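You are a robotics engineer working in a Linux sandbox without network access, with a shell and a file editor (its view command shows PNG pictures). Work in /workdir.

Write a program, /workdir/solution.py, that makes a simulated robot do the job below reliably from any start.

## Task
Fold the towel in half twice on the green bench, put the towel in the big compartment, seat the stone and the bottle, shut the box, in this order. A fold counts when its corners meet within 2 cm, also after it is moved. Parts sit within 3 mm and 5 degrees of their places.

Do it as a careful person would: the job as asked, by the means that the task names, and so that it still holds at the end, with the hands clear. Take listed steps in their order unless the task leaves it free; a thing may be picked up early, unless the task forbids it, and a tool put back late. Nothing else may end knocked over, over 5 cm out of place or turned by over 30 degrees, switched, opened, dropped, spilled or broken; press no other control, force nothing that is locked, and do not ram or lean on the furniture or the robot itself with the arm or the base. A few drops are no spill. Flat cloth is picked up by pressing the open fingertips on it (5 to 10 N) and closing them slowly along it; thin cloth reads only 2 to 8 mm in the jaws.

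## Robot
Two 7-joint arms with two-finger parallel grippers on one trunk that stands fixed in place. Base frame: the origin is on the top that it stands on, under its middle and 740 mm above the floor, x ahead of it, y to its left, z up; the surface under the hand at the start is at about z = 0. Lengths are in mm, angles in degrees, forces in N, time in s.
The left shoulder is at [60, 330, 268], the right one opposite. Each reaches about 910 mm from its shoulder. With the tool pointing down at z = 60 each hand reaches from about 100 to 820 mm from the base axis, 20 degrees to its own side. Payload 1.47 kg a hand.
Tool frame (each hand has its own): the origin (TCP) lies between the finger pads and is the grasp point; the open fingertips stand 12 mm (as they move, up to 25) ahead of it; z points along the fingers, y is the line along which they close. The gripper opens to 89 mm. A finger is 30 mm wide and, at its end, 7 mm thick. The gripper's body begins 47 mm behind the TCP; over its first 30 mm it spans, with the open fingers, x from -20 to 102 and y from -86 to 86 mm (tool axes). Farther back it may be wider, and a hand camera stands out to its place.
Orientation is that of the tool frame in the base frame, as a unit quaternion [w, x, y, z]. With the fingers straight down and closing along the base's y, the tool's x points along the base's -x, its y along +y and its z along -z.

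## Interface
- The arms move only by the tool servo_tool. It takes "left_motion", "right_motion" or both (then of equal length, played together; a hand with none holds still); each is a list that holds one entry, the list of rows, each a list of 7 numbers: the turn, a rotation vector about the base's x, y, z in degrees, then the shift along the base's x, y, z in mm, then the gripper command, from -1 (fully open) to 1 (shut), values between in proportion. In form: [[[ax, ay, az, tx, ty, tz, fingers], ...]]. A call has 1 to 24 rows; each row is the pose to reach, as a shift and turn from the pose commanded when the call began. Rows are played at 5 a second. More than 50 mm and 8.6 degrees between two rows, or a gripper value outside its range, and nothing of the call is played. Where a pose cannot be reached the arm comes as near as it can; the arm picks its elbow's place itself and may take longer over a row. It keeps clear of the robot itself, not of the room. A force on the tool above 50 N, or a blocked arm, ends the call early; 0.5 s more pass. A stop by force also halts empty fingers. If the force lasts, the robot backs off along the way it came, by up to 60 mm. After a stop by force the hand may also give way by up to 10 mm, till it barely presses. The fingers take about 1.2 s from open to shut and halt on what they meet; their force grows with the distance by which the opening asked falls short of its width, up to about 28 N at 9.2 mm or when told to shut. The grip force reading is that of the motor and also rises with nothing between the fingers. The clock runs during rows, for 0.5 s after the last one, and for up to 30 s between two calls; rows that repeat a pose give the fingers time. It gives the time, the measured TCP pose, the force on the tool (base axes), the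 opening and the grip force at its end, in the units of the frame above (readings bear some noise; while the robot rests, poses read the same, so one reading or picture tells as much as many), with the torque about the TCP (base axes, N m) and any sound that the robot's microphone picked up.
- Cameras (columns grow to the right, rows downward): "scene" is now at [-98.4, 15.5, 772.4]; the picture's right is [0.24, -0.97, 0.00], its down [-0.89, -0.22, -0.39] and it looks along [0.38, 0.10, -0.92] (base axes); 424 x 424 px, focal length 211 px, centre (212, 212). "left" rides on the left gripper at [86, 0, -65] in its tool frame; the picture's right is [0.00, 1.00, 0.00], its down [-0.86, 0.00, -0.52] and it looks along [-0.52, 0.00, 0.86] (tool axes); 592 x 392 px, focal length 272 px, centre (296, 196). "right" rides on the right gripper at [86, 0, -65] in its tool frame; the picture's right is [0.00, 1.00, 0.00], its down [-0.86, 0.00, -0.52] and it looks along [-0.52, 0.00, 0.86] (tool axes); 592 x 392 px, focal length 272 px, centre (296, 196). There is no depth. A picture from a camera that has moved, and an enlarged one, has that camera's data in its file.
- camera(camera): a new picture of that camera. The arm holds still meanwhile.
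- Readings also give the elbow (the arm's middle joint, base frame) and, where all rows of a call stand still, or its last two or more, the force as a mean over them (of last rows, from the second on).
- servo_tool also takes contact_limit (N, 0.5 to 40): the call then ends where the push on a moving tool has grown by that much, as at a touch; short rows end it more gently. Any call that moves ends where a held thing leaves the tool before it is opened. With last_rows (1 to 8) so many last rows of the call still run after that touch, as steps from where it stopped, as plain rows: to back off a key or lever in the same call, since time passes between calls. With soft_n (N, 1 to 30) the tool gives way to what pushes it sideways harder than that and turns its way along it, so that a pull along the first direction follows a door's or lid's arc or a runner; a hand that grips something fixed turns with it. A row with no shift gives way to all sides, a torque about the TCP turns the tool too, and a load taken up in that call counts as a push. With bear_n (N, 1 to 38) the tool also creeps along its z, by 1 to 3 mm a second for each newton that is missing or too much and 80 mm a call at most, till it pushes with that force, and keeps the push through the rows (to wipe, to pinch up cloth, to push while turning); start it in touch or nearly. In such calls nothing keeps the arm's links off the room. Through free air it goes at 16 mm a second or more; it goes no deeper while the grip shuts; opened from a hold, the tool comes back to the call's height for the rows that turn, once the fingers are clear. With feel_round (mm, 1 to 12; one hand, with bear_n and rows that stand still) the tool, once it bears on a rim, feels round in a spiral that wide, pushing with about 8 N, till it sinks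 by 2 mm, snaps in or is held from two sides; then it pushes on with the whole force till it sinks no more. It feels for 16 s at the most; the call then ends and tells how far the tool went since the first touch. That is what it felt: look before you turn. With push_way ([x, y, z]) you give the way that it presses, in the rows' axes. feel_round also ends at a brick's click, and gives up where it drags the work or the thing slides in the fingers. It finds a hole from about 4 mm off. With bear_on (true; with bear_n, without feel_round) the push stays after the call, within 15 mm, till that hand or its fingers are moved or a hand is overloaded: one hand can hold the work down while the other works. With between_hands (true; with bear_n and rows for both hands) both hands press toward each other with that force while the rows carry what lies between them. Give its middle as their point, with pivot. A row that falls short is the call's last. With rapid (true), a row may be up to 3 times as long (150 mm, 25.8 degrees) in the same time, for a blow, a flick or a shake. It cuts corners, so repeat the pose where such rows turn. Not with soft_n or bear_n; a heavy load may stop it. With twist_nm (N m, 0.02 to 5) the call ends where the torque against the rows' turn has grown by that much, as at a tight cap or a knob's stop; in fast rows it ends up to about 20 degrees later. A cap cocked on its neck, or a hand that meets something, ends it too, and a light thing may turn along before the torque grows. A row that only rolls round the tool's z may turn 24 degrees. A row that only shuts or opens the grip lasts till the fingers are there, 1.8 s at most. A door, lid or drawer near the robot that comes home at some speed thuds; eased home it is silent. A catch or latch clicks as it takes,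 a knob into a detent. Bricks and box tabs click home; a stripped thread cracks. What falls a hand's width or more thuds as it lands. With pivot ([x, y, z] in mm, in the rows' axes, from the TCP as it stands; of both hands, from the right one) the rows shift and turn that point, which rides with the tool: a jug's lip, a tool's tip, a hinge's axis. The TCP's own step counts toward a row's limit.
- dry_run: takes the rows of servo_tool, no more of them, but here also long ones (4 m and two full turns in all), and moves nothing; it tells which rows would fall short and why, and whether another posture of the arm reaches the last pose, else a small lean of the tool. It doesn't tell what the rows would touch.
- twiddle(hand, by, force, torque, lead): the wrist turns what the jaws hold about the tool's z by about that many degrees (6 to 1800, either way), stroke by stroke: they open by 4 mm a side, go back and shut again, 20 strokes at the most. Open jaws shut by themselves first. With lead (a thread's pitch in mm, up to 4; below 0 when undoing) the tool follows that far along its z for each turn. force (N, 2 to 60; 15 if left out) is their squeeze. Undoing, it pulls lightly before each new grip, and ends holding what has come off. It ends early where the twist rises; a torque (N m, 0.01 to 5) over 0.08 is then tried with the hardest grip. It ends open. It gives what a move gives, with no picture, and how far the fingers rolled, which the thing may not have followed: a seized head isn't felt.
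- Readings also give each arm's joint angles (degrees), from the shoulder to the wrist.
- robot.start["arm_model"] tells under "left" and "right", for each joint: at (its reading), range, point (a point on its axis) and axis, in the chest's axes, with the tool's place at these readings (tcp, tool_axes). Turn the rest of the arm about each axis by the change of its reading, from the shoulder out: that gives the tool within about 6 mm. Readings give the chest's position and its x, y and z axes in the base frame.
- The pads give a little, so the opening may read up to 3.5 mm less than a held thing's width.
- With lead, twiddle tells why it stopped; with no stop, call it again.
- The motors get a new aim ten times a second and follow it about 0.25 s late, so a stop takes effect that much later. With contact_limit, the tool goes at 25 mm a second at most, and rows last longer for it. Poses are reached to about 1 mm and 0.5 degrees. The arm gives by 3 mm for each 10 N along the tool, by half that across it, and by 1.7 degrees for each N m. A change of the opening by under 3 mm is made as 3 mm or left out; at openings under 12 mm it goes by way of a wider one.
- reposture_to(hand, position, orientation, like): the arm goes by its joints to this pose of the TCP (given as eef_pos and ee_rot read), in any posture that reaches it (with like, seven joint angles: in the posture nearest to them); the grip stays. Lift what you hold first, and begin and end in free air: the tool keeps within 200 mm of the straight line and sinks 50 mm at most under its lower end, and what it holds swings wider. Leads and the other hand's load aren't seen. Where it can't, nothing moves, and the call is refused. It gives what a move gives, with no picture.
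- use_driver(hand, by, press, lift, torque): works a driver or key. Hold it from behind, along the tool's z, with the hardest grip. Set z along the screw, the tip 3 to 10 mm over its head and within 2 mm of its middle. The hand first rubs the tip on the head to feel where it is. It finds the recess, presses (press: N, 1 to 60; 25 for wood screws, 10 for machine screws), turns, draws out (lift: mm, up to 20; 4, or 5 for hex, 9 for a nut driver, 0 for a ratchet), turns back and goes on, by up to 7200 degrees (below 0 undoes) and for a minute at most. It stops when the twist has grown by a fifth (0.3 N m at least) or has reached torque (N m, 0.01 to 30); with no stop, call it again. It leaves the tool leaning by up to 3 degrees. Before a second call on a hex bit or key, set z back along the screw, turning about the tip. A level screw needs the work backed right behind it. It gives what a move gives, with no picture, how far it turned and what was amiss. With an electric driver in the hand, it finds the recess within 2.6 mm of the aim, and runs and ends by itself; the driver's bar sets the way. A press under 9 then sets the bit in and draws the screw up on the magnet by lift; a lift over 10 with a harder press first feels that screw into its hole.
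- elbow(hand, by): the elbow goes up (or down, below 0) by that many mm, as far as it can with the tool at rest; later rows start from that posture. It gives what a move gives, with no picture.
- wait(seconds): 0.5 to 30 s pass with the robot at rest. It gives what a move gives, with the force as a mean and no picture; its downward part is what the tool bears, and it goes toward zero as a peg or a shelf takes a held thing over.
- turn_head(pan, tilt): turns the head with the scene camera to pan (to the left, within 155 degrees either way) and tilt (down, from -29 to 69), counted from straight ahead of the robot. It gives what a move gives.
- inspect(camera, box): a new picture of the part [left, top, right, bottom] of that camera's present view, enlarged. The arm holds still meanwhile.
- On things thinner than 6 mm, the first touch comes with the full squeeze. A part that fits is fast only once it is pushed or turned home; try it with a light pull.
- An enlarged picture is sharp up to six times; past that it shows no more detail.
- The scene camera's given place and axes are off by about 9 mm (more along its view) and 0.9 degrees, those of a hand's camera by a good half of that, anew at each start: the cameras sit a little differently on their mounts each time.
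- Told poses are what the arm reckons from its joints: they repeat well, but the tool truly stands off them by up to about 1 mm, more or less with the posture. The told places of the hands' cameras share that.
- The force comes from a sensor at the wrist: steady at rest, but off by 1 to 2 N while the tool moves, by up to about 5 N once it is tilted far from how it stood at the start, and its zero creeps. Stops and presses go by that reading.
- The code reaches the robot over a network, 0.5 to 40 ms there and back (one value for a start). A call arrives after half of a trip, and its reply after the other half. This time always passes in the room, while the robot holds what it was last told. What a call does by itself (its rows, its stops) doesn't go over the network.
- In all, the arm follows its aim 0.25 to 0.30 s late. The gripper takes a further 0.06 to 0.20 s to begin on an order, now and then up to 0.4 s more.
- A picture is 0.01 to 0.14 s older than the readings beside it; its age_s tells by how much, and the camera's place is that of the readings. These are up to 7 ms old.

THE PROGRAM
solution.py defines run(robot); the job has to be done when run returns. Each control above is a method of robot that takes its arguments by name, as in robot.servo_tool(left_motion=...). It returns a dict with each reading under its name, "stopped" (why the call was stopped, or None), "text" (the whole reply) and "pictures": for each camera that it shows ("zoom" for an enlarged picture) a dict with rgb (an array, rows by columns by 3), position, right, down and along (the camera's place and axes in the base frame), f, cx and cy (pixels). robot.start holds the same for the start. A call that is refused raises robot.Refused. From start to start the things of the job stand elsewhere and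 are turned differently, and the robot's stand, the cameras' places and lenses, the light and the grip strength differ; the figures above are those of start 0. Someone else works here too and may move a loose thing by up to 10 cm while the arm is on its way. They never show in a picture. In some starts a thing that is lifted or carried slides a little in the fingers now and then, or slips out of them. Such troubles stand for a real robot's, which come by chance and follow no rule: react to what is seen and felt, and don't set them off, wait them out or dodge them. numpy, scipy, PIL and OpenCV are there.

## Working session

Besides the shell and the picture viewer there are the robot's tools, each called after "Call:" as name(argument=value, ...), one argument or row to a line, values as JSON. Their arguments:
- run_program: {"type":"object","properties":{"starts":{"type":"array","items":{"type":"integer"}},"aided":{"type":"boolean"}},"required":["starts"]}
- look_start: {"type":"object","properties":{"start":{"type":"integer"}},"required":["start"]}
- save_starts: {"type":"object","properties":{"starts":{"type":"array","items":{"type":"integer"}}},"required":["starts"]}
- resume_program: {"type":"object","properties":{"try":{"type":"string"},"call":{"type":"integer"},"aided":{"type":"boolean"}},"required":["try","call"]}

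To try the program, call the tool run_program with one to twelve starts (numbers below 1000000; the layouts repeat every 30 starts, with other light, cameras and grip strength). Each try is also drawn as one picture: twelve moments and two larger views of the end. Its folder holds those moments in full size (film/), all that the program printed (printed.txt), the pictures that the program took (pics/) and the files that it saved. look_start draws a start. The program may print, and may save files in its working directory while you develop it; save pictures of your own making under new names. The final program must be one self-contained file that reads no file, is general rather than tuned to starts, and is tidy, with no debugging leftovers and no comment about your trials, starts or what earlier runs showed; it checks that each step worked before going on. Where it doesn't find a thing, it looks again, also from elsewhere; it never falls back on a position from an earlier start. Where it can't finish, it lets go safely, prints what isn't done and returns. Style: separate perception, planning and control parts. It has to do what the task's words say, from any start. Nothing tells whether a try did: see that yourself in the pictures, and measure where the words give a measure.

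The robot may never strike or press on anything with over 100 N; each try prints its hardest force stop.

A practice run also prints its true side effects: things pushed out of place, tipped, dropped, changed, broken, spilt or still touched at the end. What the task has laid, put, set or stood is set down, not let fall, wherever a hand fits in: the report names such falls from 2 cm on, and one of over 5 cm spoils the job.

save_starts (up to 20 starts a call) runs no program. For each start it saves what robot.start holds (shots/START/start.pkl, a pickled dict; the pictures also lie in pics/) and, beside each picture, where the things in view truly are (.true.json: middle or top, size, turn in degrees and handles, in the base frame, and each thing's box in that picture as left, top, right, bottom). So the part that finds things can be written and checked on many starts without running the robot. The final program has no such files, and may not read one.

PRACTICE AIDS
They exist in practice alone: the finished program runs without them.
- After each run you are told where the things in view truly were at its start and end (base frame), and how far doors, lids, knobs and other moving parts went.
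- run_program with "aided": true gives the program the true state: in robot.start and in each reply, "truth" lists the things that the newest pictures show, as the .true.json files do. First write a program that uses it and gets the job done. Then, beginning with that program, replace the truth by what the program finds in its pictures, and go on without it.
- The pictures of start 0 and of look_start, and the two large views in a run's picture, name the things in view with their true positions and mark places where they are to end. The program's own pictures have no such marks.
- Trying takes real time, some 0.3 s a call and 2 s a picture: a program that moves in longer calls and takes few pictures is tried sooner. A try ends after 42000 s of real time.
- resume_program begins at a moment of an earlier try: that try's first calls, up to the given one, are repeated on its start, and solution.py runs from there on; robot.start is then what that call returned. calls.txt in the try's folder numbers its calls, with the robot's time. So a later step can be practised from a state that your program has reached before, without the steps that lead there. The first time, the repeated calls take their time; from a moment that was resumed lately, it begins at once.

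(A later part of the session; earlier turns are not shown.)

```bash
cd /workdir && cat dev/e71.py && cat dev/sa.py && cat dev/hooks.py && cat dev/tail.py dev/nop.py dev/var.py dev/cloth.py dev/b.sh
```

```text
FIRST, LANE = (56.0, 55.0) if START in (0, 3, 4, 6, 8, 15) else (48.0, 45.0)
PIN = FIRST - 8
FLIP_AIM = (7.0, 3.0)
BITES["stow"] = Rub(FIRST, 0.0, 0.55, 4.0, 8.0)
Stroke.frames = lambda s, st, along: [placed(st, along, o) for o in s.offsets]
_way, _lifts, _rel = Stroke.way.fget, Stroke.lifts.fget, Stroke.release.fget
Stroke.way = property(lambda s: ((125.0, 215.0), (120.0, 155.0), (70.0, 112.0), (15.0, 75.0), (PIN - 76, 45.0), (PIN - 72, 14.0)) if s.kind == 'stow' else _way(s))
Stroke.lifts = property(lambda s: ((25.0, 0.0, 70.0), (85.0, 0.0, 130.0), (100.0, 0.0, 215.0)) if s.kind == 'stow' else _lifts(s))
Stroke.release = property(lambda s: (PIN, PIN / 2) if s.kind == 'stow' else _rel(s))
def end_hold(tips, side): return Hold(STOW, [placed(placed(tips, 0., 0., 45 * side), PIN - FIRST / 2, -side * LANE)])
_nh = Stroke.next_holds
Stroke.next_holds = lambda s, fr: [end_hold(*s.tips(fr), s.side)] if s.kind == 'flip' else _nh(s, fr)
_fh = folded_holds
def folded_holds(towel, stroke, station):
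    h = _fh(towel, stroke, station); _S['side'] = stroke.side
    return [end_hold(placed(placed(h[0].bites[0], 0., 0., -90.), -TIPS_DEPTH), stroke.side)] if h and stroke.kind == 'flip' else h
_ff = StrokePlanner._free_frames
def _ff1(s, stroke):
    a, b, c = _ff(s, stroke); return (a - [0, 0, 45.] if stroke is STOW else a), b, c
StrokePlanner._free_frames = _ff1

def _stow(self, course):
    st = course.station; side = _S['side']; hand = self.hands[0]
    lay = [np.c_[placed(s, 0., side * (75 - LANE)), s[:, 3:]] for s in [course.carry[-1], *course.lay]]
    def at(along, h): return np.c_[placed(st, along, side * (75 - LANE))[None], [h], [0.]]
    for k in range(3):
        high = (START // 2 + k) % 2
        peek2("carried", self)
        self._glide(lay[1:4] + ([at(PIN - 74, 40.)] if high else [at(PIN - 92, 52.), at(PIN - 90, 30.), at(PIN - 72, 14.)]), 16.0, settle=1)
        self._check_grip()
        self._release(STOW); peek2("released", self); tw("rH_" if high else "rL_", st)
        fr = placed(st, -45., side * 50.)[None]; self._glide([PAT.state(fr, 0., 80.)], 20.); self._play([self.state], [0.])
        self._glide([PAT.state(fr, 0., 45.)], 20.); self._glide([PAT.state(fr, 0., 10.)], 6., contact_limit=6.)
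        self._glide([self._at_height(80.0)], 15.0); peek2("patted", self); D = tw("patted", st)
        if k == 2 or D[5] > 90: break
        K = Rect(st[:2], st[2], (0, 0)).inward(KK()); rub = BITES["stow"]
        fr = placed(st, max(K[:, 0].min() - 8, -66.) + FIRST / 2, np.median(K[:, 1]) - side * LANE)[None]
        self._glide([rub.state(fr, FIRST, 80.)], 20.); self._play([self.state], [FIRST])
        self._rub(fr, self._level(fr, rub, self._touch(fr, rub))); self._play([self.state] * 3); note("bitten", [(self.arms.width(hand), 0)])
        self._glide([at(10., 70.), at(60., 150.), at(60., 225.), lay[0]], 25., settle=2)
    return STOW, st
Folder._stow = _stow
LIMIT = 900
import sys,glob,re,numpy as np
# stow analysis: L1 absolute, L2..L4 relative to L1; x into the cloth, y towards the tips' side
for d in sorted(sum([glob.glob(f'/workdir/runs/{r}_start*') for r in sys.argv[2:]],[]),key=lambda d:(d.split('_')[0],int(d.split('start')[1]))):
    on=False; out=[]; pre=None; order=None; f=lambda v:','.join(str(int(round(x))) for x in v)
    for l in open(d+'/log.txt'):
        m=re.search(r'TOWEL (\w+).*?(\[\[.*\]\]) (\d+) (\d+)',l)
        if 'COURSE' in l:
            on="'stow'" in l
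            if "'flip'" in l: side=-1 if 'offsets=(-' in l else 1
            if on and order: K=pre[order]*[-1,-side,1]; out.append('pre '+' '.join(f((k-K[0])[:2]) for k in K[1:]))
        if on and 'bitten [' in l and 'TOWEL' not in l: out.append('w'+l.split('[(')[1].split(',')[0])
        if m:
            K=np.array(eval(m[2]),float)
            if m[1]=='seen': pre=K
            if m[1]=='peeled': i=np.argsort(-K[:,0]); order=sorted(i[:2],key=lambda k:pre[k,2])+sorted(i[2:],key=lambda k:-pre[k,2])
            elif on and order and re.match(sys.argv[1],m[1]):
                K=K[order]*[1,side,1]; out.append(f'| {m[1][:3]} ({f(K[0])}) '+' '.join(f(k-K[0]) for k in K[1:])+f' ={m[4]}')
    print(d.split('/')[-1].replace('start',''),' '.join(out))
def KK(): return np.array(_S['truth']['towel']['own_corners'], float)
def tw(tag, frame=None):
    t = _S['truth'].get('towel')
    if t:
        K = KK(); D = np.sort(norm(K[:, None] - K)[np.triu_indices(4, 1)]).round().astype(int).tolist()
        L = K if frame is None else np.c_[Rect(frame[:2], frame[2], (0, 0)).inward(K), K[:, 2]]
        note('TOWEL', tag, 'top', int(t['top_z']), str(L.round().astype(int).tolist()).replace(' ', ''), D[1], D[5])
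        return D
def keep(place, stroke=None, station=None, **more):
    pickle.dump(dict(bench=vars(place.bench), wall=place.wall, things={n: vars(t.pose) for n, t in place.things.items()}, mounts=place.eyes.mounts, opening=place.arms.opening, stroke=stroke and (vars(stroke), station), **more), open(f"s{_S['calls']:03d}.pkl", 'wb'))
def restore(robot, path):
    d = pickle.load(open('/workdir/runs/' + path, 'rb')); _S['calls'] = int(path[-7:-4])
    place = _S['place'] = Workplace(Spy(robot))
    place.bench, place.wall = Rect(**d['bench']), d['wall']
    place.things = {n: Thing(n, Pose(**p)) for n, p in d['things'].items()}
    place.eyes.mounts = d['mounts']; place.arms.opening.update(d.get('opening', {}))
    for t in robot.start.get('truth') or []: _S['truth'][t['name']] = t
    return place, d
def stash(f, course, grips): keep(f.place, stance=[vars(j) for j in course.stance], grips=grips, meeting=vars(_S['meeting']), station_=course.station); note('HALVE', course.stance, course.station, course.cost)
FILM = []; NCOL = 7; PEEK = True
def film(im, tag):
    h, w = im.shape[:2]; im = cv2.resize((255 * (np.asarray(im)[:, (w - h) // 2:][:, :h] / 255) ** .8).astype(np.uint8), (256, 256), interpolation=cv2.INTER_AREA)
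    cv2.putText(im, tag, (4, 14), 0, 0.5, (255, 255, 0)); FILM.append(im); ims = FILM + [0 * im] * (-len(FILM) % NCOL)
    cv2.imwrite('strip.png', np.vstack([np.hstack(ims[i:i + NCOL]) for i in range(0, len(ims), NCOL)])[..., ::-1]); cv2.imwrite(f'f{len(FILM):02d}_{tag.split()[0]}.png', im[..., ::-1])
def snap(hand, box, tag): film(list(_S['place'].arms.robot.inspect(camera=hand, box=box)['pictures'].values())[0]['rgb'], tag)
def scene_at(p, r, tag): film(_S['place'].eyes.enlarge('scene', p + drum(r, -r / 2, r / 2)).rgb, tag)
def peek(tag, m):
    _S['meeting'] = m
    if not PEEK: return
    arms = _S['place'].arms; h = m.holder if tag in ('taken', 'hang') else m.runner
    if tag == 'offer': snap(m.holder, [186, 110, 406, 330], tag)
    elif tag == 'ran': scene_at(arms.pose(h).point, 80, tag)
    else: snap(h, [176, 130, 416, 370], tag)
    if 'towel' in _S['truth']: t = arms.pose(h); K = KK(); i = norm(K - t.point).argmin(); note('PEEK', tag, i, t.inward(K[i]) - [0, 0, 24.5])
def peek2(tag, f):
    if not PEEK: return
    if tag in ('hang',): f.place.overlook(); scene_at(at_height(f.state[:, :2].mean(0), f.state[0, 3] * .6), 220, 'two')
    else:
        for h in f.hands: snap(h, [100, 0, 492, 392], f'{tag} {h}')
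def pick(robot, cases):
    n = robot.start['time']
    return min(cases, key=lambda c: abs(float([l for l in open('/workdir/runs/' + c[:-8] + 'calls.txt') if l.startswith(str(int(c[-7:-4])) + ' ')][0].split()[1]) - n))
def turn_no(n):
    import os
    return int(os.getcwd().split('runs/')[-1][:3]) % n
import sys, time, pickle, traceback, functools
np.set_printoptions(precision=1, suppress=True, linewidth=220)
_S = dict(t0=time.time(), truth={}, n=0, place=None, calls=0)
def note(*a):
    p = _S['place']
    with open('log.txt', 'a') as f: print(f"[{_S['calls']} {p.arms.reply['time'] if p else 0:.0f}s]", *[round(float(x), 2) if isinstance(x, (float, np.floating)) else x for x in a], file=f)
class Spy:
    def __init__(s, r): s.r = r; s.start = r.start; s.Refused = r.Refused
    def __getattr__(s, k):
        def call(**kw):
            _S['calls'] += 1
            out = getattr(s.r, k)(**kw)
            for t in out.get('truth') or []: _S['truth'][t['name']] = t
            if out['stopped'] and 'as much as' not in out['stopped']: note('STOP', k, out['stopped'].split(';')[0], *[p.arms.joints(h).round() if 0 else np.array(out[h + '_joint angles']) * JOINT_SIGNS[h] for h in HANDS if 'left the tool' not in out['stopped']])
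            for l in out['text'].split('\n'):
                if 'sound' in l or 'thud' in l or 'heard' in l or 'reach' in l: note('TEXT', l)
            if k in ('camera', 'inspect'):
                p = _S['place']; pic = list(out['pictures'].values())[0]; m = p.eyes.mounts[kw['camera']]
                pickle.dump(dict(pic=pic, cam=kw['camera'], mount=np.median(m, 0) if m else np.zeros(6), truth=out.get('truth'), tool={h: (p.arms.pose(h).point, p.arms.pose(h).axes, p.arms.width(h)) for h in HANDS}), open(f"v{_S['calls']:03d}.pkl", 'wb'))
                pk = _S.get('packer')
                if pk and pk.name and out.get('truth'):
                    t = [t for t in out['truth'] if t['name'] == NAMES[pk.name]]
                    if t:
                        t = t[0]; c = pk.held.pose.outward([0, 0, t['size'][2] / 2])
                        note('INHAND', pk.name, (np.array(t['centre']) - c) @ p.arms.pose(pk.hand).axes, 'yaw', 0 if pk.name == 'bottle' else wrap(t['yaw'] - pk.held.yaw, 180), 'tilt', t['tilt'], 'w', p.arms.width(pk.hand))
            return out
        return call
NAMES = {'box': 'cleaning kit box', 'lid': 'kit box lid', 'stone': 'oilstone', 'bottle': 'dropper bottle'}
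def brief(x):
    if isinstance(x, Thing): return f"{x.name}@{x.pose.point} {x.yaw:.1f}{'' if x.upright else ' lying'}"
    if isinstance(x, Carry): return f"carry {x.hand} to {x.goal.point} worth {x.worth:.0f}"
    if isinstance(x, (tuple, list)): return '(' + ','.join(brief(y) for y in x) + ')'
    if isinstance(x, (float, np.floating)): return f'{x:.2f}'
    if isinstance(x, (str, int, bool, np.bool_, np.ndarray)) or x is None: return str(x)
    return '.'
def trace(owner, name):
    f = owner[name] if isinstance(owner, dict) else getattr(owner, name)
    @functools.wraps(f)
    def g(*a, **k):
        t = time.process_time(); out = f(*a, **k); note(name, *[x for x in a if isinstance(x, str)], '->', brief(out), f'cpu {time.process_time()-t:.1f}'); return out
    owner.__setitem__(name, g) if isinstance(owner, dict) else setattr(owner, name, g)
def _init(s, *a):
    Exception.__init__(s, *a); note('TROUBLE', *a); _S.setdefault('troubles', []).append(str(a[0])[:60])
Trouble.__init__ = _init
def _seat2(p, name): raise TimeoutError
Packer.seat = _seat2
LIMIT = 1150
import os
START = int(os.getcwd().split('start')[-1].split('/')[0]) if 'start' in os.getcwd() else -1
_view0 = Eyes._view
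def _view1(s, *a): v = _view0(s, *a); v.call = _S['calls']; return v
Eyes._view = _view1
HIST = []; LIMIT = 2400
_w0 = Workplace.__init__
def _w1(s, robot): _w0(s, robot if isinstance(robot, Spy) else Spy(robot)); _S['place'] = s
Workplace.__init__ = _w1
def _init(s, *a): Exception.__init__(s, *a); note('TROUBLE', *a); HIST.append('!' + str(a[0]).replace('the ', '').replace('towel', 'T')[:26])
Trouble.__init__ = _init
_find0, _make0, _seat0 = Folder.find_holds, Folder.make, Packer.seat
def _find1(f):
    holds = _find0(f); stroke, station = f.stroke, f.station
    keep(f.place, stroke, station, views=[v.call for v in f.place.towel.views])
    D = tw('seen ' + (stroke.kind if stroke else ''), stroke and (placed(station, stroke.length) if stroke.kind == 'flip' else station))
    if D and HIST and HIST[-1] in ('halve', 'flip'): HIST.append(D[1] if stroke is HALVE else D[5])
    if time.time() - _S['t0'] > LIMIT: raise TimeoutError
    return holds
def _make1(f, holds):
    n = f.shifts_made; _make0(f, holds); HIST.append('shift' if f.shifts_made > n else f.stroke.kind)
def _seat1(p, name): _seat0(p, name); HIST.append(name)
Folder.find_holds, Folder.make, Packer.seat = _find1, _make1, _seat1
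_run0 = run
def run(robot):
    try: _run0(robot)
    except TimeoutError: pass
    except Exception: note(traceback.format_exc()); print(traceback.format_exc()[-300:])
    print(*HIST, (tw('end') or [0])[-1], round((time.time() - _S['t0']) / 60), 'min', sep='|')
python3 dev/build.py dev/tail.py dev/hooks.py "$@"
```

```bash
cd /workdir && cat src/g_strokes.py | head -330
```

```text
# ======================================================================================
# Planning: handling the towel
#
# Every step with the towel is a stroke. A pinch takes it up by a hem near a corner. In the
# air the other hand takes that corner by its faces, and the first one runs down the hem to
# the next corner. Held so, the towel is halved at a station on the bench. The second fold,
# the flip, bites one end and lays it on the other, and the stow takes all four tips to the
# box. A spread draws the towel out when no corner lies free; a shift slides it under pressed
# fingertips. The frame of a bite faces the way the jaws close, into the cloth. A jaw's state
# is its frame, then its height and its tilt.
# ======================================================================================

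BITE_DEPTH, CORNER_ROOM, TIPS_DEPTH = 15.0, 70.0, 26.0
PINCH_ROOM, PINCH_INSET, FLAP_LENGTH, CORNER_DEPTH = 50.0, 3.0, 30.0, 20.0
HALF_SIDE, HOLDER_GRIP = TOWEL_SIDE / 2, (16.0, 19.5)
FLIP_AIM = (7.0, 5.0)
BERTH = {"stone": 50.0, "bottle": 80.0, "lid": 12.0}
TILTS = (0.0, 20.0, -20.0, 40.0, -40.0)
HOLDER_LEAN, RUNNER_LEAN, BANK, FLAP_SLANT = 50.0, 10.0, 40.0, 23.0


@dataclass(frozen=True)
class Jaw:
    """A hand at the towel with its camera to the left (side 1) or right (-1), and its wrist leaning to the other side.

    Its height is that of the lower corner of its fingertips.
    """
    hand: str
    side: int
    lean: float = 0.0

    def pose(self, state, opening=3.0):
        upright = tool_axes(state[..., 2] - 90 * self.side, 0.0, self.side * state[..., 4])
        axes, raised = upright @ turn(1, self.lean), 15 * np.sin(np.radians(self.lean))
        return Pose(at_height(state[..., :2], state[..., 3]) - raised * upright[..., 2] - tip_length(opening) * axes[..., 2], axes)


@dataclass(frozen=True)
class Rub:
    """How the fingertips go from a `first` to a `last` opening while they press on the cloth.

    The jaw goes ahead by the part `drift` of that change, and its rear finger stands lower by `heel`.
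    `trim` is a tilt that makes up for how the hand is off level.
    """
    first: float
    last: float
    drift: float
    heel: float
    force: float
    trim: float = 0.0

    @property
    def openings(self):
        return np.r_[[self.first] * 3, np.linspace(self.first, self.last, 11), self.last]

    def state(self, frames, opening, height=4.0):
        tilt = self.trim + np.degrees(np.arctan2(self.heel, max(opening + 7, 15)))
        return np.array([(*frame, height, tilt) for frame in placed(frames, self.drift * abs(opening - self.first))])


BITES = {"spread": Rub(42.0, 0.0, 0.2, 1.2, 8.0), "pinch": Rub(42.0, 0.0, 0.2, 0.3, 8.0),
         "flip": Rub(55.0, 0.0, 0.6, 2.0, 8.0), "stow": Rub(88.0, 0.0, 0.0, 0.0, 10.0), "shift": Rub(88.0, 88.0, 0.0, 0.0, 8.0)}
WIPE, PAT = Rub(14.0, 88.0, 0.5, 5.0, 4.0), Rub(0.0, 0.0, 0.0, 0.0, 3.0)


@dataclass(frozen=True)
class Stroke:
    """`kind` is "pinch", "halve", "flip", "stow", "spread" or "shift".

    The jaws hold at `offsets` to the left of the station, or for a pinch to the left of the hem.
    """
    kind: str
    offsets: tuple
    width: float
    length: float = TOWEL_SIDE

    @property
    def side(self):
        return 1 if sum(self.offsets) >= 0 else -1

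    @property
    def way(self):
        """(along, height) of the jaws at the station, and for a flip their tilt."""
        if self.kind == "spread":
            return (self.length, 400.0), (self.length - 215.0, 115.0), (0.0, 7.0)
        if self.kind == "halve":
            return (-60.0, 380.0), (-60.0, 298.0), (75.0, 245.0), (225.0, 115.0), (160.0, 120.0), (100.0, 98.0), (45.0, 45.0), (15.0, 8.0)
        if self.kind == "flip":
            angles = np.linspace(0, np.pi, 21)
            return tuple(zip(34 + (self.length - 69) * (1 - np.cos(angles)) / 2, 8 + 4 * angles + 100 * np.sin(angles) ** 1.4,
                             np.interp(angles, (1.25, 2.35), (0.0, -35.0))))
        return (175.0, 270.0), (170.0, 200.0), (110.0, 135.0), (40.0, 100.0), (-30.0, 60.0), (-70.0, 12.0)

    @property
    def lifts(self):
        """(along, aside, height) by which a bite is lifted for the towel to hang."""
        if self.kind == "pinch":
            return (20.0, 30.0 * self.side, 130.0), (50.0, 70.0 * self.side, 250.0), (60.0, 80.0 * self.side, 400.0)
        return ((0.0, -25.0, 80.0), (0.0, -90.0, 165.0), (0.0, -120.0, 270.0)) if self.kind == "stow" else ((20.0, 0.0, 160.0), (45.0, 0.0, 300.0))

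    @property
    def release(self):
        """How wide the jaws open and how far they go back meanwhile, so that a finger on the cloth stays in place."""
        return {"flip": (50.0, 0.0), "stow": (30.0, 0.0), "halve": (14.0, 0.0)}.get(self.kind, (58.0, 29.0))

    @property
    def sheet(self):
        """The part of the bench that the cloth sweeps, in the station's frame."""
        first, last = (-25.0, self.length - 10) if self.kind == "spread" else (-25.0, 185.0)
        return Rect(np.array([(first + last) / 2, 0.0]), 0.0, (last - first, self.width))

    @property
    def stances(self):
        return [(Jaw(hand, side),) for hand in HANDS for side in (1, -1)]

    def frames(self, stations, along):
        return [placed(stations, along, offset, 90.0 * (self.kind == "stow")) for offset in self.offsets]

    def state(self, station, along, height, tilt=0.0):
        return np.array([(*frame, height, tilt) for frame in self.frames(station, along)])

    def middle(self, station):
        """Where the middle of the towel comes to lie."""
        if self.kind == "flip":
            return placed(station, 0.75 * self.length, *self.offsets)[:2]
        return placed(station, 0.0 if self.kind == "stow" else self.sheet.centre[0])[:2]

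    def tips(self, station):
        """Frames at which the towel's free corners come to lie, facing into the cloth."""
        if self.kind == "spread":
            return [placed(station, self.length + 30, 0.0, 180.0)]
        if self.kind == "halve":
            return [placed(station, 0.0, end * HALF_SIDE, -45 * end) for end in (1, -1)]
        return [placed(station, self.length, 0.0, 135 * self.side) if self.kind == "flip" else placed(station, -102.0)]

    def next_holds(self, frames):
        """The holds that the towel may offer once this stroke has laid it at these stations."""
        if self.kind == "halve":
            return [flipping_hold(placed(frames, 0.0, end * HALF_SIDE, -90 * end), end) for end in (1, -1)]
        if self.kind == "flip":
            return [stowing_hold(*self.tips(frames))]
        return pinching_holds(placed(frames, self.length - 30, 0.0, 180.0))


@dataclass
class Hold:
    """The frames of the bites for a stroke, a cost for how little it promises and, for a flip, its station."""
    stroke: Stroke
    bites: list
    cost: float = 0.0
    station: np.ndarray = None

    def moved(self, origin, goals):
        return replace(self, bites=[moved(bite, origin, goals) for bite in self.bites],
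                       station=None if self.station is None else moved(self.station, origin, goals))


HALVE, SPREAD = Stroke("halve", (126.0, -126.0), TOWEL_SIDE), Stroke("spread", (0.0,), HALF_SIDE, 325.0)
STOW, SHIFT = Stroke("stow", (0.0,), HALF_SIDE), Stroke("shift", (0.0,), TOWEL_SIDE)


@dataclass
class Meeting:
    """The hands in the air: the `holder` takes a corner and holds it at `top`, the `runner` runs down the hem.

    The runner offers the corner with the pinched hem on top, so that it stands out from the fingertips as a flap,
    and banked, so that the rest of the hem falls clear of it. The flap is on the far side if `flap` is 1, else
    on the robot's; `roll` is the turn of the wrist that brings the hem on top, `swing` that of both hands about the vertical.
    """
    top: np.ndarray
    runner: str
    flap: int
    roll: float
    swing: float

    @classmethod
    def after(cls, pinch, jaw, top, swing):
        return cls(np.array(top), jaw.hand, -pinch.side * SIDES[jaw.hand], -180.0 * (pinch.side == jaw.side), swing)

    @property
    def holder(self):
        return other(self.runner)

    def pose(self, hand, out, down, lean, roll=0.0, swing=0.0):
        """A hand with its fingertips out to its own side and down from the top, and its wrist leaning to that side."""
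        bearing = 90 * SIDES[hand] + swing
        axes = tool_axes(bearing, lean) @ turn(2, SIDES[hand] * roll)
        return Pose(self.top + at_height(out * direction(bearing), -down) - tip_length(3.0) * axes[:, 2], axes)

    def offering(self, out, lean=85.0):
        return self.pose(self.runner, out, 20.0, lean, self.roll + self.flap * BANK, self.swing)

    def taking(self, away):
        """The holder with its pads on the corner of the flap, or `away` from it."""
        axes = self.offering(0.0).axes @ turn(2, self.roll) @ turn(0, 180 + SIDES[self.runner] * self.flap * FLAP_SLANT)
        return Pose(self.top - 20 * UP - (FLAP_LENGTH - CORNER_DEPTH + away + tip_length(3.0)) * axes[:, 2], axes)

    def holding(self, swing=0.0):
        """The holder with the hem towards the runner. The cloth curls to the flap's side, which `swing` makes up for."""
        return self.pose(self.holder, 0.0, 0.0, 20.0, swing=-self.flap * SIDES[self.runner] * swing)

    def running(self, out, down):
        return self.pose(self.runner, out, down, np.interp(down, (25.0, 90.0), (90.0, 80.0)))

    def margin(self, room):
        poses = {self.runner: (self.offering(0.0, 25.0), self.offering(0.0), self.offering(90.0), self.running(130.0, 30.0), self.running(70.0, 260.0)),
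                 self.holder: (self.taking(90.0), self.taking(0.0), self.holding())}
        postures = {hand: np.array([upright_posture(hand, pose) for pose in poses[hand]]) for hand in HANDS}
        return np.min([(room_gap(hand, joints, room.walls), 3 * joint_slack(joints), reach_slack(joints)) for hand in HANDS for joints in postures[hand]])

    def hangs(self):
        """The stances, states and postures in which the hands can hold the hem level once they have both of its corners."""
        for hands, facing in ((HANDS, 0.0), (HANDS[::-1], 180.0)):
            stance = tuple(Jaw(hand, side, HOLDER_LEAN if hand == self.holder else RUNNER_LEAN) for hand, side in zip(hands, (-1, 1)))
            state = HALVE.state(np.r_[self.top[:2], facing], 0.0, 400.0)
            starts = {self.holder: self.holding(), self.runner: self.running(30.0, 270.0)}
            joints = {jaw.hand: follow(jaw.hand, upright_posture(jaw.hand, starts[jaw.hand]), straight(starts[jaw.hand], jaw.pose(own)))[-1]
                      for jaw, own in zip(stance, state)}
            if min(map(joint_slack, joints.values())) > 8:
                yield stance, state, joints


def pinching_holds(tip, spread=90.0):
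    """The holds on the two hems of a corner. The frame `tip` faces between them; `spread` is the angle that they make."""
    return [Hold(Stroke("pinch", (way * PINCH_INSET,), 0.0), [placed(placed(tip, 0.0, 0.0, -way * spread / 2), PINCH_ROOM, way * PINCH_INSET)])
            for way in (1, -1)]


def flipping_hold(station, side, length=TOWEL_SIDE):
    """`station` faces from one pair of tips of the halved towel to the other, with the cloth on its left (side 1) or right."""
    offset = side * HALF_SIDE / 2
    return Hold(Stroke("flip", (offset,), HALF_SIDE, length), [placed(station, BITE_DEPTH, offset)], station=station)


def stowing_hold(tips):
    """`tips` faces from the four tips along the diagonal. The fingers stand on the bench to either side of them."""
    return Hold(STOW, [placed(tips, TIPS_DEPTH, 0.0, 90.0)])


def plucking_holds(points, cost=0.0):
    """Holds on the top layer alone, by which the towel falls open however it is folded."""
    return [Hold(SPREAD, [np.r_[point, facing]], cost) for point in points for facing in range(0, 360, 45)]


def unfolding_holds(towel):
    """The holds that take a rumpled towel up by a corner, or else lay a corner free. A stroke costs about 40."""
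    def bite(index):
        return placed(np.r_[towel.at(index), towel.inward(index)], BITE_DEPTH)

    def hem(index):
        """How likely the outline is an edge of the cloth's own there."""
        return towel.thinness(bite(index)) * (0.3 + 0.7 * towel.free.take(index, mode="wrap"))

    holds = [Hold(SPREAD, [bite(index)], 130 - 25 * hem(index)) for index in range(0, len(towel.outline), 30)]
    holds += plucking_holds([point for point in towel.prism.lattice(40) if towel.depth_inside(point) > 25], 160.0)
    for corner in towel.corners:
        tip = np.sqrt(corner.merit) * towel.thinness(placed(corner.frame, 26.0))
        for hold in pinching_holds(corner.frame, corner.spread):
            way = hold.stroke.side
            flat = hem(corner.index + 35 * way) * np.sqrt(hem(corner.index + 60 * way)) * min(towel.smooth_run(corner.index, way) / 75, 1.0)
            holds.append(replace(hold, cost=170 * (1 - np.sqrt(tip * flat))))
            holds.append(Hold(SPREAD, [bite(corner.index + int(way * CORNER_ROOM))], 130 - 15 * (tip + hem(corner.index + int(way * CORNER_ROOM)))))
    return holds


def folded_holds(towel, stroke, station):
    """The next holds on a towel that a stroke has folded at a station; none if its outline is not that of the fold."""
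    middle = np.r_[towel.prism.centre, station[2] + wrap(towel.prism.yaw - station[2], 90.0)]
    size = np.ptp(np.percentile(towel.seen_from(middle), (8, 92), axis=0), axis=0)
    excess = size - (HALF_SIDE, stroke.width)
    note("folded?", excess, towel.area / size.prod())
    if (excess > 22).any() or (excess < -22).any() or not 0.9 < towel.area / size.prod() < 1.06:
        return []
    if stroke.kind == "flip":
        return [stowing_hold(towel.square_corner(placed(middle, size[0] / 2, -stroke.side * size[1] / 2, 135 * stroke.side)))]
    tips = {end: towel.square_corner(placed(middle, -size[0] / 2, end * size[1] / 2, -45 * end))[:2] for end in (1, -1)}
    holds = [flipping_hold(np.r_[tips[end], heading(tips[-end] - tips[end])], end, norm(tips[1] - tips[-1])) for end in tips]
    return [replace(hold, bites=[placed(bite, towel.edge_ahead(bite, 15.0) + BITE_DEPTH) for bite in hold.bites]) for hold in holds]


def arm_margin(hand, joints, room, opening):
    """How far a working arm is from its limits and from the room."""
    tool = arm_chain(hand, joints)[2]
    prisms = [prism for prism in (*room.prisms.values(), *FEET[:2], *FEET[4:]) if (tool.point[..., 2] < prism.height + 100).any()]
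    points = gripper_points(opening)
    from_shoulder = (norm(arm_spheres(hand, joints) - SHOULDER[other(hand)]) - SPHERE_RADII).min(-1)
    return np.min([3 * (joint_slack(joints) - 3), reach_slack(joints) - 3, room_gap(hand, joints, room.walls) - 13,
                   3 * things_gap(tool, points, prisms), things_gap(tool, points, FEET[2:4]) - 21,
                   np.nan_to_num(from_shoulder - 148), 2 * np.nan_to_num(80 - np.abs(joints[..., 4]))], axis=0)


def pair_margin(joints):
    """How far the working arms are from each other, or the one from the resting other."""
    gap = arms_gap({**{hand: resting_posture(hand) for hand in HANDS}, **joints})
    return 5 * (gap - 4) if len(joints) == 2 else 2 * (gap - 33)


def poise(stance, frames, height, tilts, room, opening=3.0):
    """Tilts each jaw at its frames so as to give its arm most room. Returns the states, the margins and the windings.

    A winding counts the full turns by which a wrist differs from its jaw's facing; it cannot change on the way.
    """
    frames = np.array(frames)
    states = np.concatenate([frames, np.broadcast_to([height, 0.0], frames.shape[:2] + (2,))], -1)
    joints, margins = np.full(frames.shape[:2] + (7,), np.nan), np.full(frames.shape[:2], -99.0)
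    for (index, jaw), tilt in itertools.product(enumerate(stance), tilts):
        tight = np.flatnonzero((margins[index] < 25) & (margins[:index] > 0).all(0))
        trial = upright_posture(jaw.hand, jaw.pose(np.c_[states[index, tight, :4], np.full(len(tight), tilt)], opening))
        tight, trial = tight[np.isfinite(trial[:, 0])], trial[np.isfinite(trial[:, 0])]
        margin = arm_margin(jaw.hand, trial, room, opening)
        better = margin > margins[index, tight] + 4
        states[index, tight[better], 4] = tilt
        joints[index, tight[better]], margins[index, tight[better]] = trial[better], margin[better]
    margin = np.minimum(margins.min(0), pair_margin({jaw.hand: postures for jaw, postures in zip(stance, joints)}))
    return states, margin, windings(stance, states, joints)


def windings(stance, states, joints):
    turns = [(posture[..., 0] - posture[..., 6] - state[..., 2] + 90 * jaw.side + 180) / 360
             for jaw, state, posture in zip(stance, states, joints)]
    return np.nan_to_num(np.round(turns)).astype(int)


def tightness(margin):
    """The cost of working with so little room."""
    return np.where(margin > 0, 100 / (np.clip(margin, 0, 40) + 4), np.inf)
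```

```bash
cd /workdir && cat src/g_strokes.py | tail -n +331
```

```text
def glide(states, step):
    """Closely spaced states of the jaws through the given ones; two jaws turn about their middle."""
    rows = []
    for start, goal in zip(states, states[1:]):
        turned = (goal - start)[:, 2].mean()
        middles = start[:, :2].mean(0), goal[:, :2].mean(0)
        spokes = start[:, :2] - middles[0], (goal[:, :2] - middles[1]) @ turn(2, turned)[:2, :2]
        length = norm((goal - start)[:, [0, 1, 3]].mean(0)) + abs(np.radians(turned)) * norm(spokes).max() + norm(spokes[1] - spokes[0]).max()
        for part in np.linspace(0, 1, int(max(length / step, norm((goal - start)[:, [2, 4]]).max() / 7)) + 2)[1:]:
            state = start + (goal - start) * part
            state[:, :2] = state[:, :2].mean(0) + (spokes[0] + (spokes[1] - spokes[0]) * part) @ turn(2, -turned * part)[:2, :2]
            rows.append(state)
    return np.array(rows)


def way_margin(stance, joints, states, room, opening=3.0):
    """The least margin of the arms as they follow the jaws through these states."""
    rows = glide(states, 45.0)
    postures = {jaw.hand: follow(jaw.hand, joints[jaw.hand], jaw.pose(rows[:, index], opening)) for index, jaw in enumerate(stance)}
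    return min([pair_margin(postures).min()] + [arm_margin(hand, postures[hand], room, opening).min() for hand in postures])


def postures_at(stance, state):
    return {jaw.hand: upright_posture(jaw.hand, jaw.pose(own)) for jaw, own in zip(stance, state)}


@dataclass
class Course:
    """A planned stroke: the jaws' states from the bite till they hang at the station, and from there till they let go.

    A pinch ends at a `meeting` of the hands, from which the course `sequel` goes on.
    """
    stroke: Stroke
    stance: tuple
    station: np.ndarray
    carry: list
    lay: list
    cost: float
    meeting: Meeting = None
    sequel: "Course" = None

    def sweeps(self, towel, points):
        """How far points lie from the part of the bench that the towel and the jaws pass over."""
        spots = [towel.outline, self.stance[0].pose(self.carry[0][0]).outward(gripper_points(56.0))[:36, :2]]
        sheet, ring = [placed(self.station, *corner)[:2] for corner in self.stroke.sheet.corners()], direction(np.arange(0, 360, 45))
        if self.stroke.kind == "flip":
            spots.append(self.stance[0].pose(self.lay[-1][0]).outward(gripper_points(FULL_OPENING))[:42, :2])
        elif self.stroke is SHIFT:
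            spots += [moved(at_height(point, 0.0), self.carry[0][0, :3], glide(self.carry + self.lay, 40.0)[:, 0, :3])[:, :2]
                      for point in towel.outline[::20]]
        elif self.stroke is SPREAD:
            spots += [self.carry[-2][0, :2] + 45 * ring, sheet]
        elif self.stroke is HALVE:
            spots = [sheet]
        elif self.meeting:
            spots.append(self.meeting.top[:2] + 40 * ring)
        hull = cv2.convexHull(np.concatenate(spots).astype(np.float32))[:, 0]
        normals = -left_of(unit(np.roll(hull, -1, 0) - hull))
        gaps = (points @ normals.T - (hull * normals).sum(1)).max(-1)
        return np.minimum(gaps, self.sequel.sweeps(towel, points)) if self.sequel else gaps


def spanned(state, span):
    """The state of two jaws with them that far apart."""
    middle = state[:, :2].mean(0)
    return np.c_[middle + unit(state[:, :2] - middle) * span / 2, state[:, 2:]]


def halving_states(course, station, grips):
    """The jaws' states on the way of a halving, for fingertips that hold at (depth, inset) from their corners."""
    states = []
    for key, planned, slope in zip(HALVE.way, [course.carry[-1], *course.lay], (90, 90, 100, 135, 95, 55, 25, 0)):
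        keys = [key + (depth - 12.0) * direction(-slope) for depth, _ in grips]
        states.append(np.array([(*placed(station, along, side * (HALF_SIDE - inset)), height, own[4])
                                for (along, height), (_, inset), side, own in zip(keys, grips, (1, -1), planned)]))
    return states


class StrokePlanner:
    """Finds for a hold the hands and the station from which the later strokes can be made too."""

    SHIFTING, IN_THE_WAY = 16.0, {"stone": 5.0, "bottle": 5.0, "lid": 8.0}

    def __init__(self, room, box):
        room = room.without("towel", *SEATS)
        self.box, self.room = box, room.with_open_box()
        self.grid = Grid(room.bench.centre, np.ptp(room.bench.corners(), axis=0) / 2 + 60, 8.0)
        self.clearance = room.clearance(self.grid.points)
        self.frames, self.stations, self.meetings = {}, {}, {}

    def _meeting(self, pinch, jaw):
        """Where the hands meet after a pinch: with room for the arms, and over a clear part of the bench."""
        if (pinch, jaw) not in self.meetings:
            meetings = [Meeting.after(pinch, jaw, (x, y, 480.0), swing)
                        for x, y, swing in itertools.product((350, 385, 420), range(-120, 121, 60), (0.0, 14.0, -14.0))]
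            self.meetings[pinch, jaw] = min(meetings, key=lambda meeting: tightness(meeting.margin(self.room) / 1.5)
                                            - min(self.room.clearance(meeting.top[:2]), 120) / 60)
        return self.meetings[pinch, jaw]

    @staticmethod
    def _sheets(stroke, frames):
        return np.stack([placed(frames, *point)[..., :2] for point in stroke.sheet.lattice(50)], -2)

    def _free_frames(self, stroke):
        """The stations at which the cloth has room, how much, and the cost of the strokes that would follow."""
        if stroke is STOW:
            centre = self.box.pose.outward(at_height(COMPARTMENT.centre, 0.0))
            return np.array([(*centre[:2], self.box.yaw + turned) for turned in range(45, 360, 90)]), np.full(4, 99.0), np.zeros(4)
        frames = np.array(list(itertools.product(range(0, 680, 22), range(-506, 507, 22), range(0, 360, 15))), float)
        middles = placed(frames, stroke.sheet.centre[0])[:, :2]
        frames = frames[np.max([norm(middles - SHOULDER[hand][:2]) for hand in HANDS], axis=0) < 760]
        margins = self.grid.read(self.clearance, self._sheets(stroke, frames), -99.0).min(1)
        free = np.flatnonzero(margins > 0)
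        free = free[np.linspace(0, len(free) - 1, min(len(free), 2500)).astype(int)]
        onward = np.array([self._costs(hold) for hold in stroke.next_holds(frames[free])])
        onward = np.minimum(onward - onward.min(initial=999.0), 2 * self.SHIFTING)
        return frames[free], margins[free], onward.min(0)

    def _workable(self, stroke, stance):
        """The stations at which a stance can make a stroke, their costs and the hands' difference in winding."""
        if stroke not in self.frames:
            self.frames[stroke] = self._free_frames(stroke)
        if (stroke, stance) not in self.stations:
            (frames, margins, onward), first = self.frames[stroke], None
            for key in ((stroke.way[-1][0] - stroke.release[1], 45.0), *stroke.way[::-1]):
                _, margin, winding = self._poise_at(stroke, stance, frames, key)
                first = winding if first is None else first
                keep = (margin > 0) & (winding == first).all(0)
                frames, margins, onward, first = frames[keep], np.minimum(margins, margin)[keep], onward[keep], first[:, keep]
            self.stations[stroke, stance] = frames, tightness(margins) + onward, first[0] - first[-1]
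        return self.stations[stroke, stance]

    def _poise_at(self, stroke, stance, frames, key):
        along, height = key
        tilts, opening = (TILTS, 3.0) if height > 50 else ({"spread": TILTS[:3], "halve": (20.0, 5.0), "stow": (0.0,)}[stroke.kind], 30.0)
        return poise(stance, stroke.frames(frames, along), height, tilts, self.room, opening)

    def _passing(self, stance, keys):
        """What it costs a hand to pass one (frames, height, tilt, opening) after another."""
        _, margins, turns = zip(*(poise(stance, [frames], height, [tilt], self.room, opening) for frames, height, tilt, opening in keys))
        return tightness(np.min(margins, axis=0) * (np.ptp(turns, axis=0)[0] == 0))

    def _taking(self, hold, stance):
        """For holds with arrays of frames: the jaws' first states, and what it costs a stance to make the stroke."""
        stroke = hold.stroke
        bitten, margin, winding = poise(stance, hold.bites, 0.0, TILTS[:1], self.room, BITES[stroke.kind].first + 6)
        if stroke.kind == "flip":
            keys = [(BITE_DEPTH, 0.0, 0.0, 60.0), (stroke.length - 25, 0.0, 0.0, 70.0)] + [(*key, 30.0) for key in stroke.way[10::5]]
            return [bitten], self._passing(stance, [(placed(hold.station, along, *stroke.offsets), *rest) for along, *rest in keys])
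        states = [bitten]
        for *place, height in stroke.lifts:
            lifted, good = bitten.copy(), margin > 0
            lifted[:, good], high, high_winding = poise(stance, [placed(hold.bites[0][good], *place)], height, TILTS, self.room)
            margin[good] = np.where((high_winding == winding[:, good]).all(0), np.minimum(margin[good], high), 0.0)
            states.append(lifted)
        laying = 0.0 if stroke.kind == "pinch" else self._workable(stroke, stance)[1].min(initial=np.inf)
        return states, tightness(margin) + laying

    def _costs(self, hold):
        """For holds with arrays of frames: the cost of the stroke in the best stance, and after a flip that of stowing."""
        costs = np.min([self._taking(hold, stance)[1] for stance in hold.stroke.stances], axis=0)
        if hold.stroke.kind == "flip":
            costs += np.minimum(self._costs(*hold.stroke.next_holds(hold.station)), 3 * self.SHIFTING)
        return costs

    def onward(self, stroke, stance, carry, joints, loose, dread=1.0):
        """The best course for jaws that start from these postures and first pass the states `carry`, or None.

        `dread` weighs the cost of having loose things in the way.
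        """
        frames, costs, twists = self._workable(stroke, stance)
        winding, sheets = windings(stance, carry[0], [joints[jaw.hand] for jaw in stance]), self._sheets(stroke, frames)
        costs = np.where(twists == winding[0] - winding[-1], costs + norm(frames[:, :2] - carry[0][0, :2]) / 150, np.inf)
        for name, prism in loose.items():
            costs += dread * self.IN_THE_WAY[name] * (prism.distance(sheets).min(-1, initial=999) < BERTH[name])
        for _ in range(12):
            if not np.isfinite(costs).any():
                break
            best = costs.argmin()
            keys = [self._poise_at(stroke, stance, frames[best:best + 1], key) for key in stroke.way]
            unwind = 360.0 * (keys[0][2][0, 0] - winding[0])
            lay = [states[:, 0] + [0, 0, unwind, 0, 0] for states, _, _ in keys]
            middle = glide([carry[-1], lay[0]], 10.0)
            middle = middle[len(middle) // 2]
            middle[:, 3] = lay[0][:, 3]
            leaving = np.c_[placed(lay[-1], -stroke.release[1]), lay[-1][:, 3:] + [60.0, 0]]
            for pull in (0.0, 0.3, 0.6):
                via = middle + np.r_[pull * ((420.0, 0.0) - middle[:, :2].mean(0)), 0, 0, 0]
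                if way_margin(stance, joints, [*carry, via, *lay, leaving], self.room) > 0:
                    return Course(stroke, stance, frames[best] + [0, 0, unwind], [*carry, via, lay[0]], lay[1:], costs[best])
            costs[(norm(frames[:, :2] - frames[best, :2]) < 40) & (np.abs(wrap(frames[:, 2] - frames[best, 2])) < 20)] = np.inf
        return None

    def halving(self, meeting, loose):
        """The best course on from a meeting of the hands, or None."""
        courses = [self.onward(HALVE, stance, [state], joints, loose) for stance, state, joints in meeting.hangs()]
        return min(filter(None, courses), key=lambda course: course.cost, default=None)

    def _course(self, hold, stance, carry, loose):
        joints = postures_at(stance, carry[0])
        if hold.stroke.kind == "pinch":
            meeting = self._meeting(hold.stroke, *stance)
            sequel = way_margin(stance, joints, carry, self.room) > 0 and self.halving(meeting, loose)
            return sequel and Course(hold.stroke, stance, sequel.station, carry, [], sequel.cost, meeting, sequel)
        if hold.stroke.kind != "flip":
            return self.onward(hold.stroke, stance, carry, joints, loose)
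        states = carry + [hold.stroke.state(hold.station, *key) for key in hold.stroke.way]
        if way_margin(stance, joints, states[::3] + states[-1:], self.room) > 0:
            return Course(hold.stroke, stance, hold.station, states[:17], states[17:], 0.0)
        return None

    def _shifts(self, hold, towel):
        """Courses that slide the towel to where a hold can be taken with room to spare."""
        start = np.r_[towel.prism.centre, hold.bites[0][2]]
        steps = np.array(list(itertools.product(range(-360, 361, 30), range(-360, 361, 30), range(-180, 181, 18))), float)
        rim = at_height(towel.outline[::30], 0.0)
        first, midway, last = (-np.min([self.grid.read(self.clearance, moved(point, start, start + part * steps), -99.0) for point in rim], axis=0)
                               for part in (0.0, 0.5, 1.0))
        allowed = 30.0 if hold.stroke.kind in ("spread", "pinch") else -5.0
        keep = (midway < np.maximum(1.5 * allowed, first + 5)) & (last < allowed) & (norm(steps) > 40)
        steps, costs = steps[keep], (norm(steps[:, :2]) / 40 + np.abs(steps[:, 2]) / 12 + 0.2 * (midway.clip(0) + (last + 10).clip(0)))[keep]
        for slip in ((0, 0, 0), (18, 18, 12), (-18, -18, 12), (18, -18, -12), (-18, 18, -12)):
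            costs = costs + self._costs(hold.moved(start, start + steps + slip)).clip(max=90.0 if any(slip) else np.inf) / 5
            keep = np.argsort(costs)[:min(np.isfinite(costs).sum(), 600)]
            steps, costs = steps[keep], costs[keep]
        for stance, turned in itertools.product(SHIFT.stances, (0.0, 45.0, -45.0)) if len(steps) else ():
            totals = costs + abs(turned) / 10 + self._passing(stance, [(start + part * steps + [0, 0, turned], 0.0, 0.0, FULL_OPENING) for part in (0, 0.5, 1)])
            states = [np.r_[start + part * steps[totals.argmin()] + [0, 0, turned], 0.0, 0.0][None] for part in (0, 1)]
            if np.isfinite(totals.min()) and way_margin(stance, postures_at(stance, states[0]), states, self.room, FULL_OPENING) > 0:
                yield Course(SHIFT, stance, states[1][0, :3], states[:1], states[1:], hold.cost + totals.min())

    def courses(self, holds, towel, loose, shifts_made):
        """Courses for these holds or towards them, the most promising first. `loose` has the things that can be put aside."""
        options = []
        for stroke in {hold.stroke for hold in holds}:
            group = [hold for hold in holds if hold.stroke == stroke]
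            joined = Hold(stroke, list(np.swapaxes([hold.bites for hold in group], 0, 1)), station=np.array([hold.station for hold in group]))
            takings = [self._taking(joined, stance) for stance in stroke.stances]
            later = np.nan_to_num(self._costs(joined)) - np.nan_to_num(np.min([costs for _, costs in takings], axis=0))
            for stance, (carry, costs) in zip(stroke.stances, takings):
                options += [(group[index].cost + costs[index] + later[index], group[index], stance, [states[:, index] for states in carry])
                            for index in np.flatnonzero(np.isfinite(costs))]
        shifting = self.SHIFTING * (1 + shifts_made)
        options += [(hold.cost + shifting + 15, hold, None, None) for hold in sorted(holds, key=lambda hold: hold.cost)[:4]]
        while options:
            options.sort(key=lambda option: -option[0])
            cost, hold, stance, carry = options.pop()
            if hold is None:
                yield carry
            elif stance is None:
                options += [(course.cost + shifting, None, None, course) for course in self._shifts(hold, towel)]
            elif course := self._course(hold, stance, carry, loose):
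                yield replace(course, cost=cost)


def plan_approach(course, room):
    """The posture just over the bite, or None if the arm cannot get there."""
    (jaw,), opening = course.stance, BITES[course.stroke.kind].first
    joints, idle = upright_posture(jaw.hand, jaw.pose(course.carry[0][0] + [0, 0, 0, 85.0, 0])), resting_posture(other(jaw.hand))
    refused = any(arm == jaw.hand and np.abs(joints - posture).max() < 2 for arm, posture in room.refused)
    if refused or min(arm_margin(jaw.hand, joints, room, opening), pair_margin({jaw.hand: joints})) <= 0:
        return None
    route = find_route(jaw.hand, resting_posture(jaw.hand), joints, lambda trial: posture_gap(jaw.hand, trial, room, idle, opening), room)
    return joints if route else None


def plan_parking(thing, course, towel, room):
    """A carry that takes a thing out of a course's way, and as far as can be out of the reach that the hands share."""
    def cost_of(points):
        shared = np.max([norm(points - SHOULDER[hand][:2]) for hand in HANDS], axis=0).min(1)
        return 0.3 * (850 - shared).clip(0) + 3 * (BERTH[thing.name] + 25 - course.sweeps(towel, points).min(1)).clip(0)

    carries = (plan_carry(thing, goals, costs, room) for goals, costs in free_poses(thing, room, cost_of))
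    return next((carry for carry in carries if carry), None)
```

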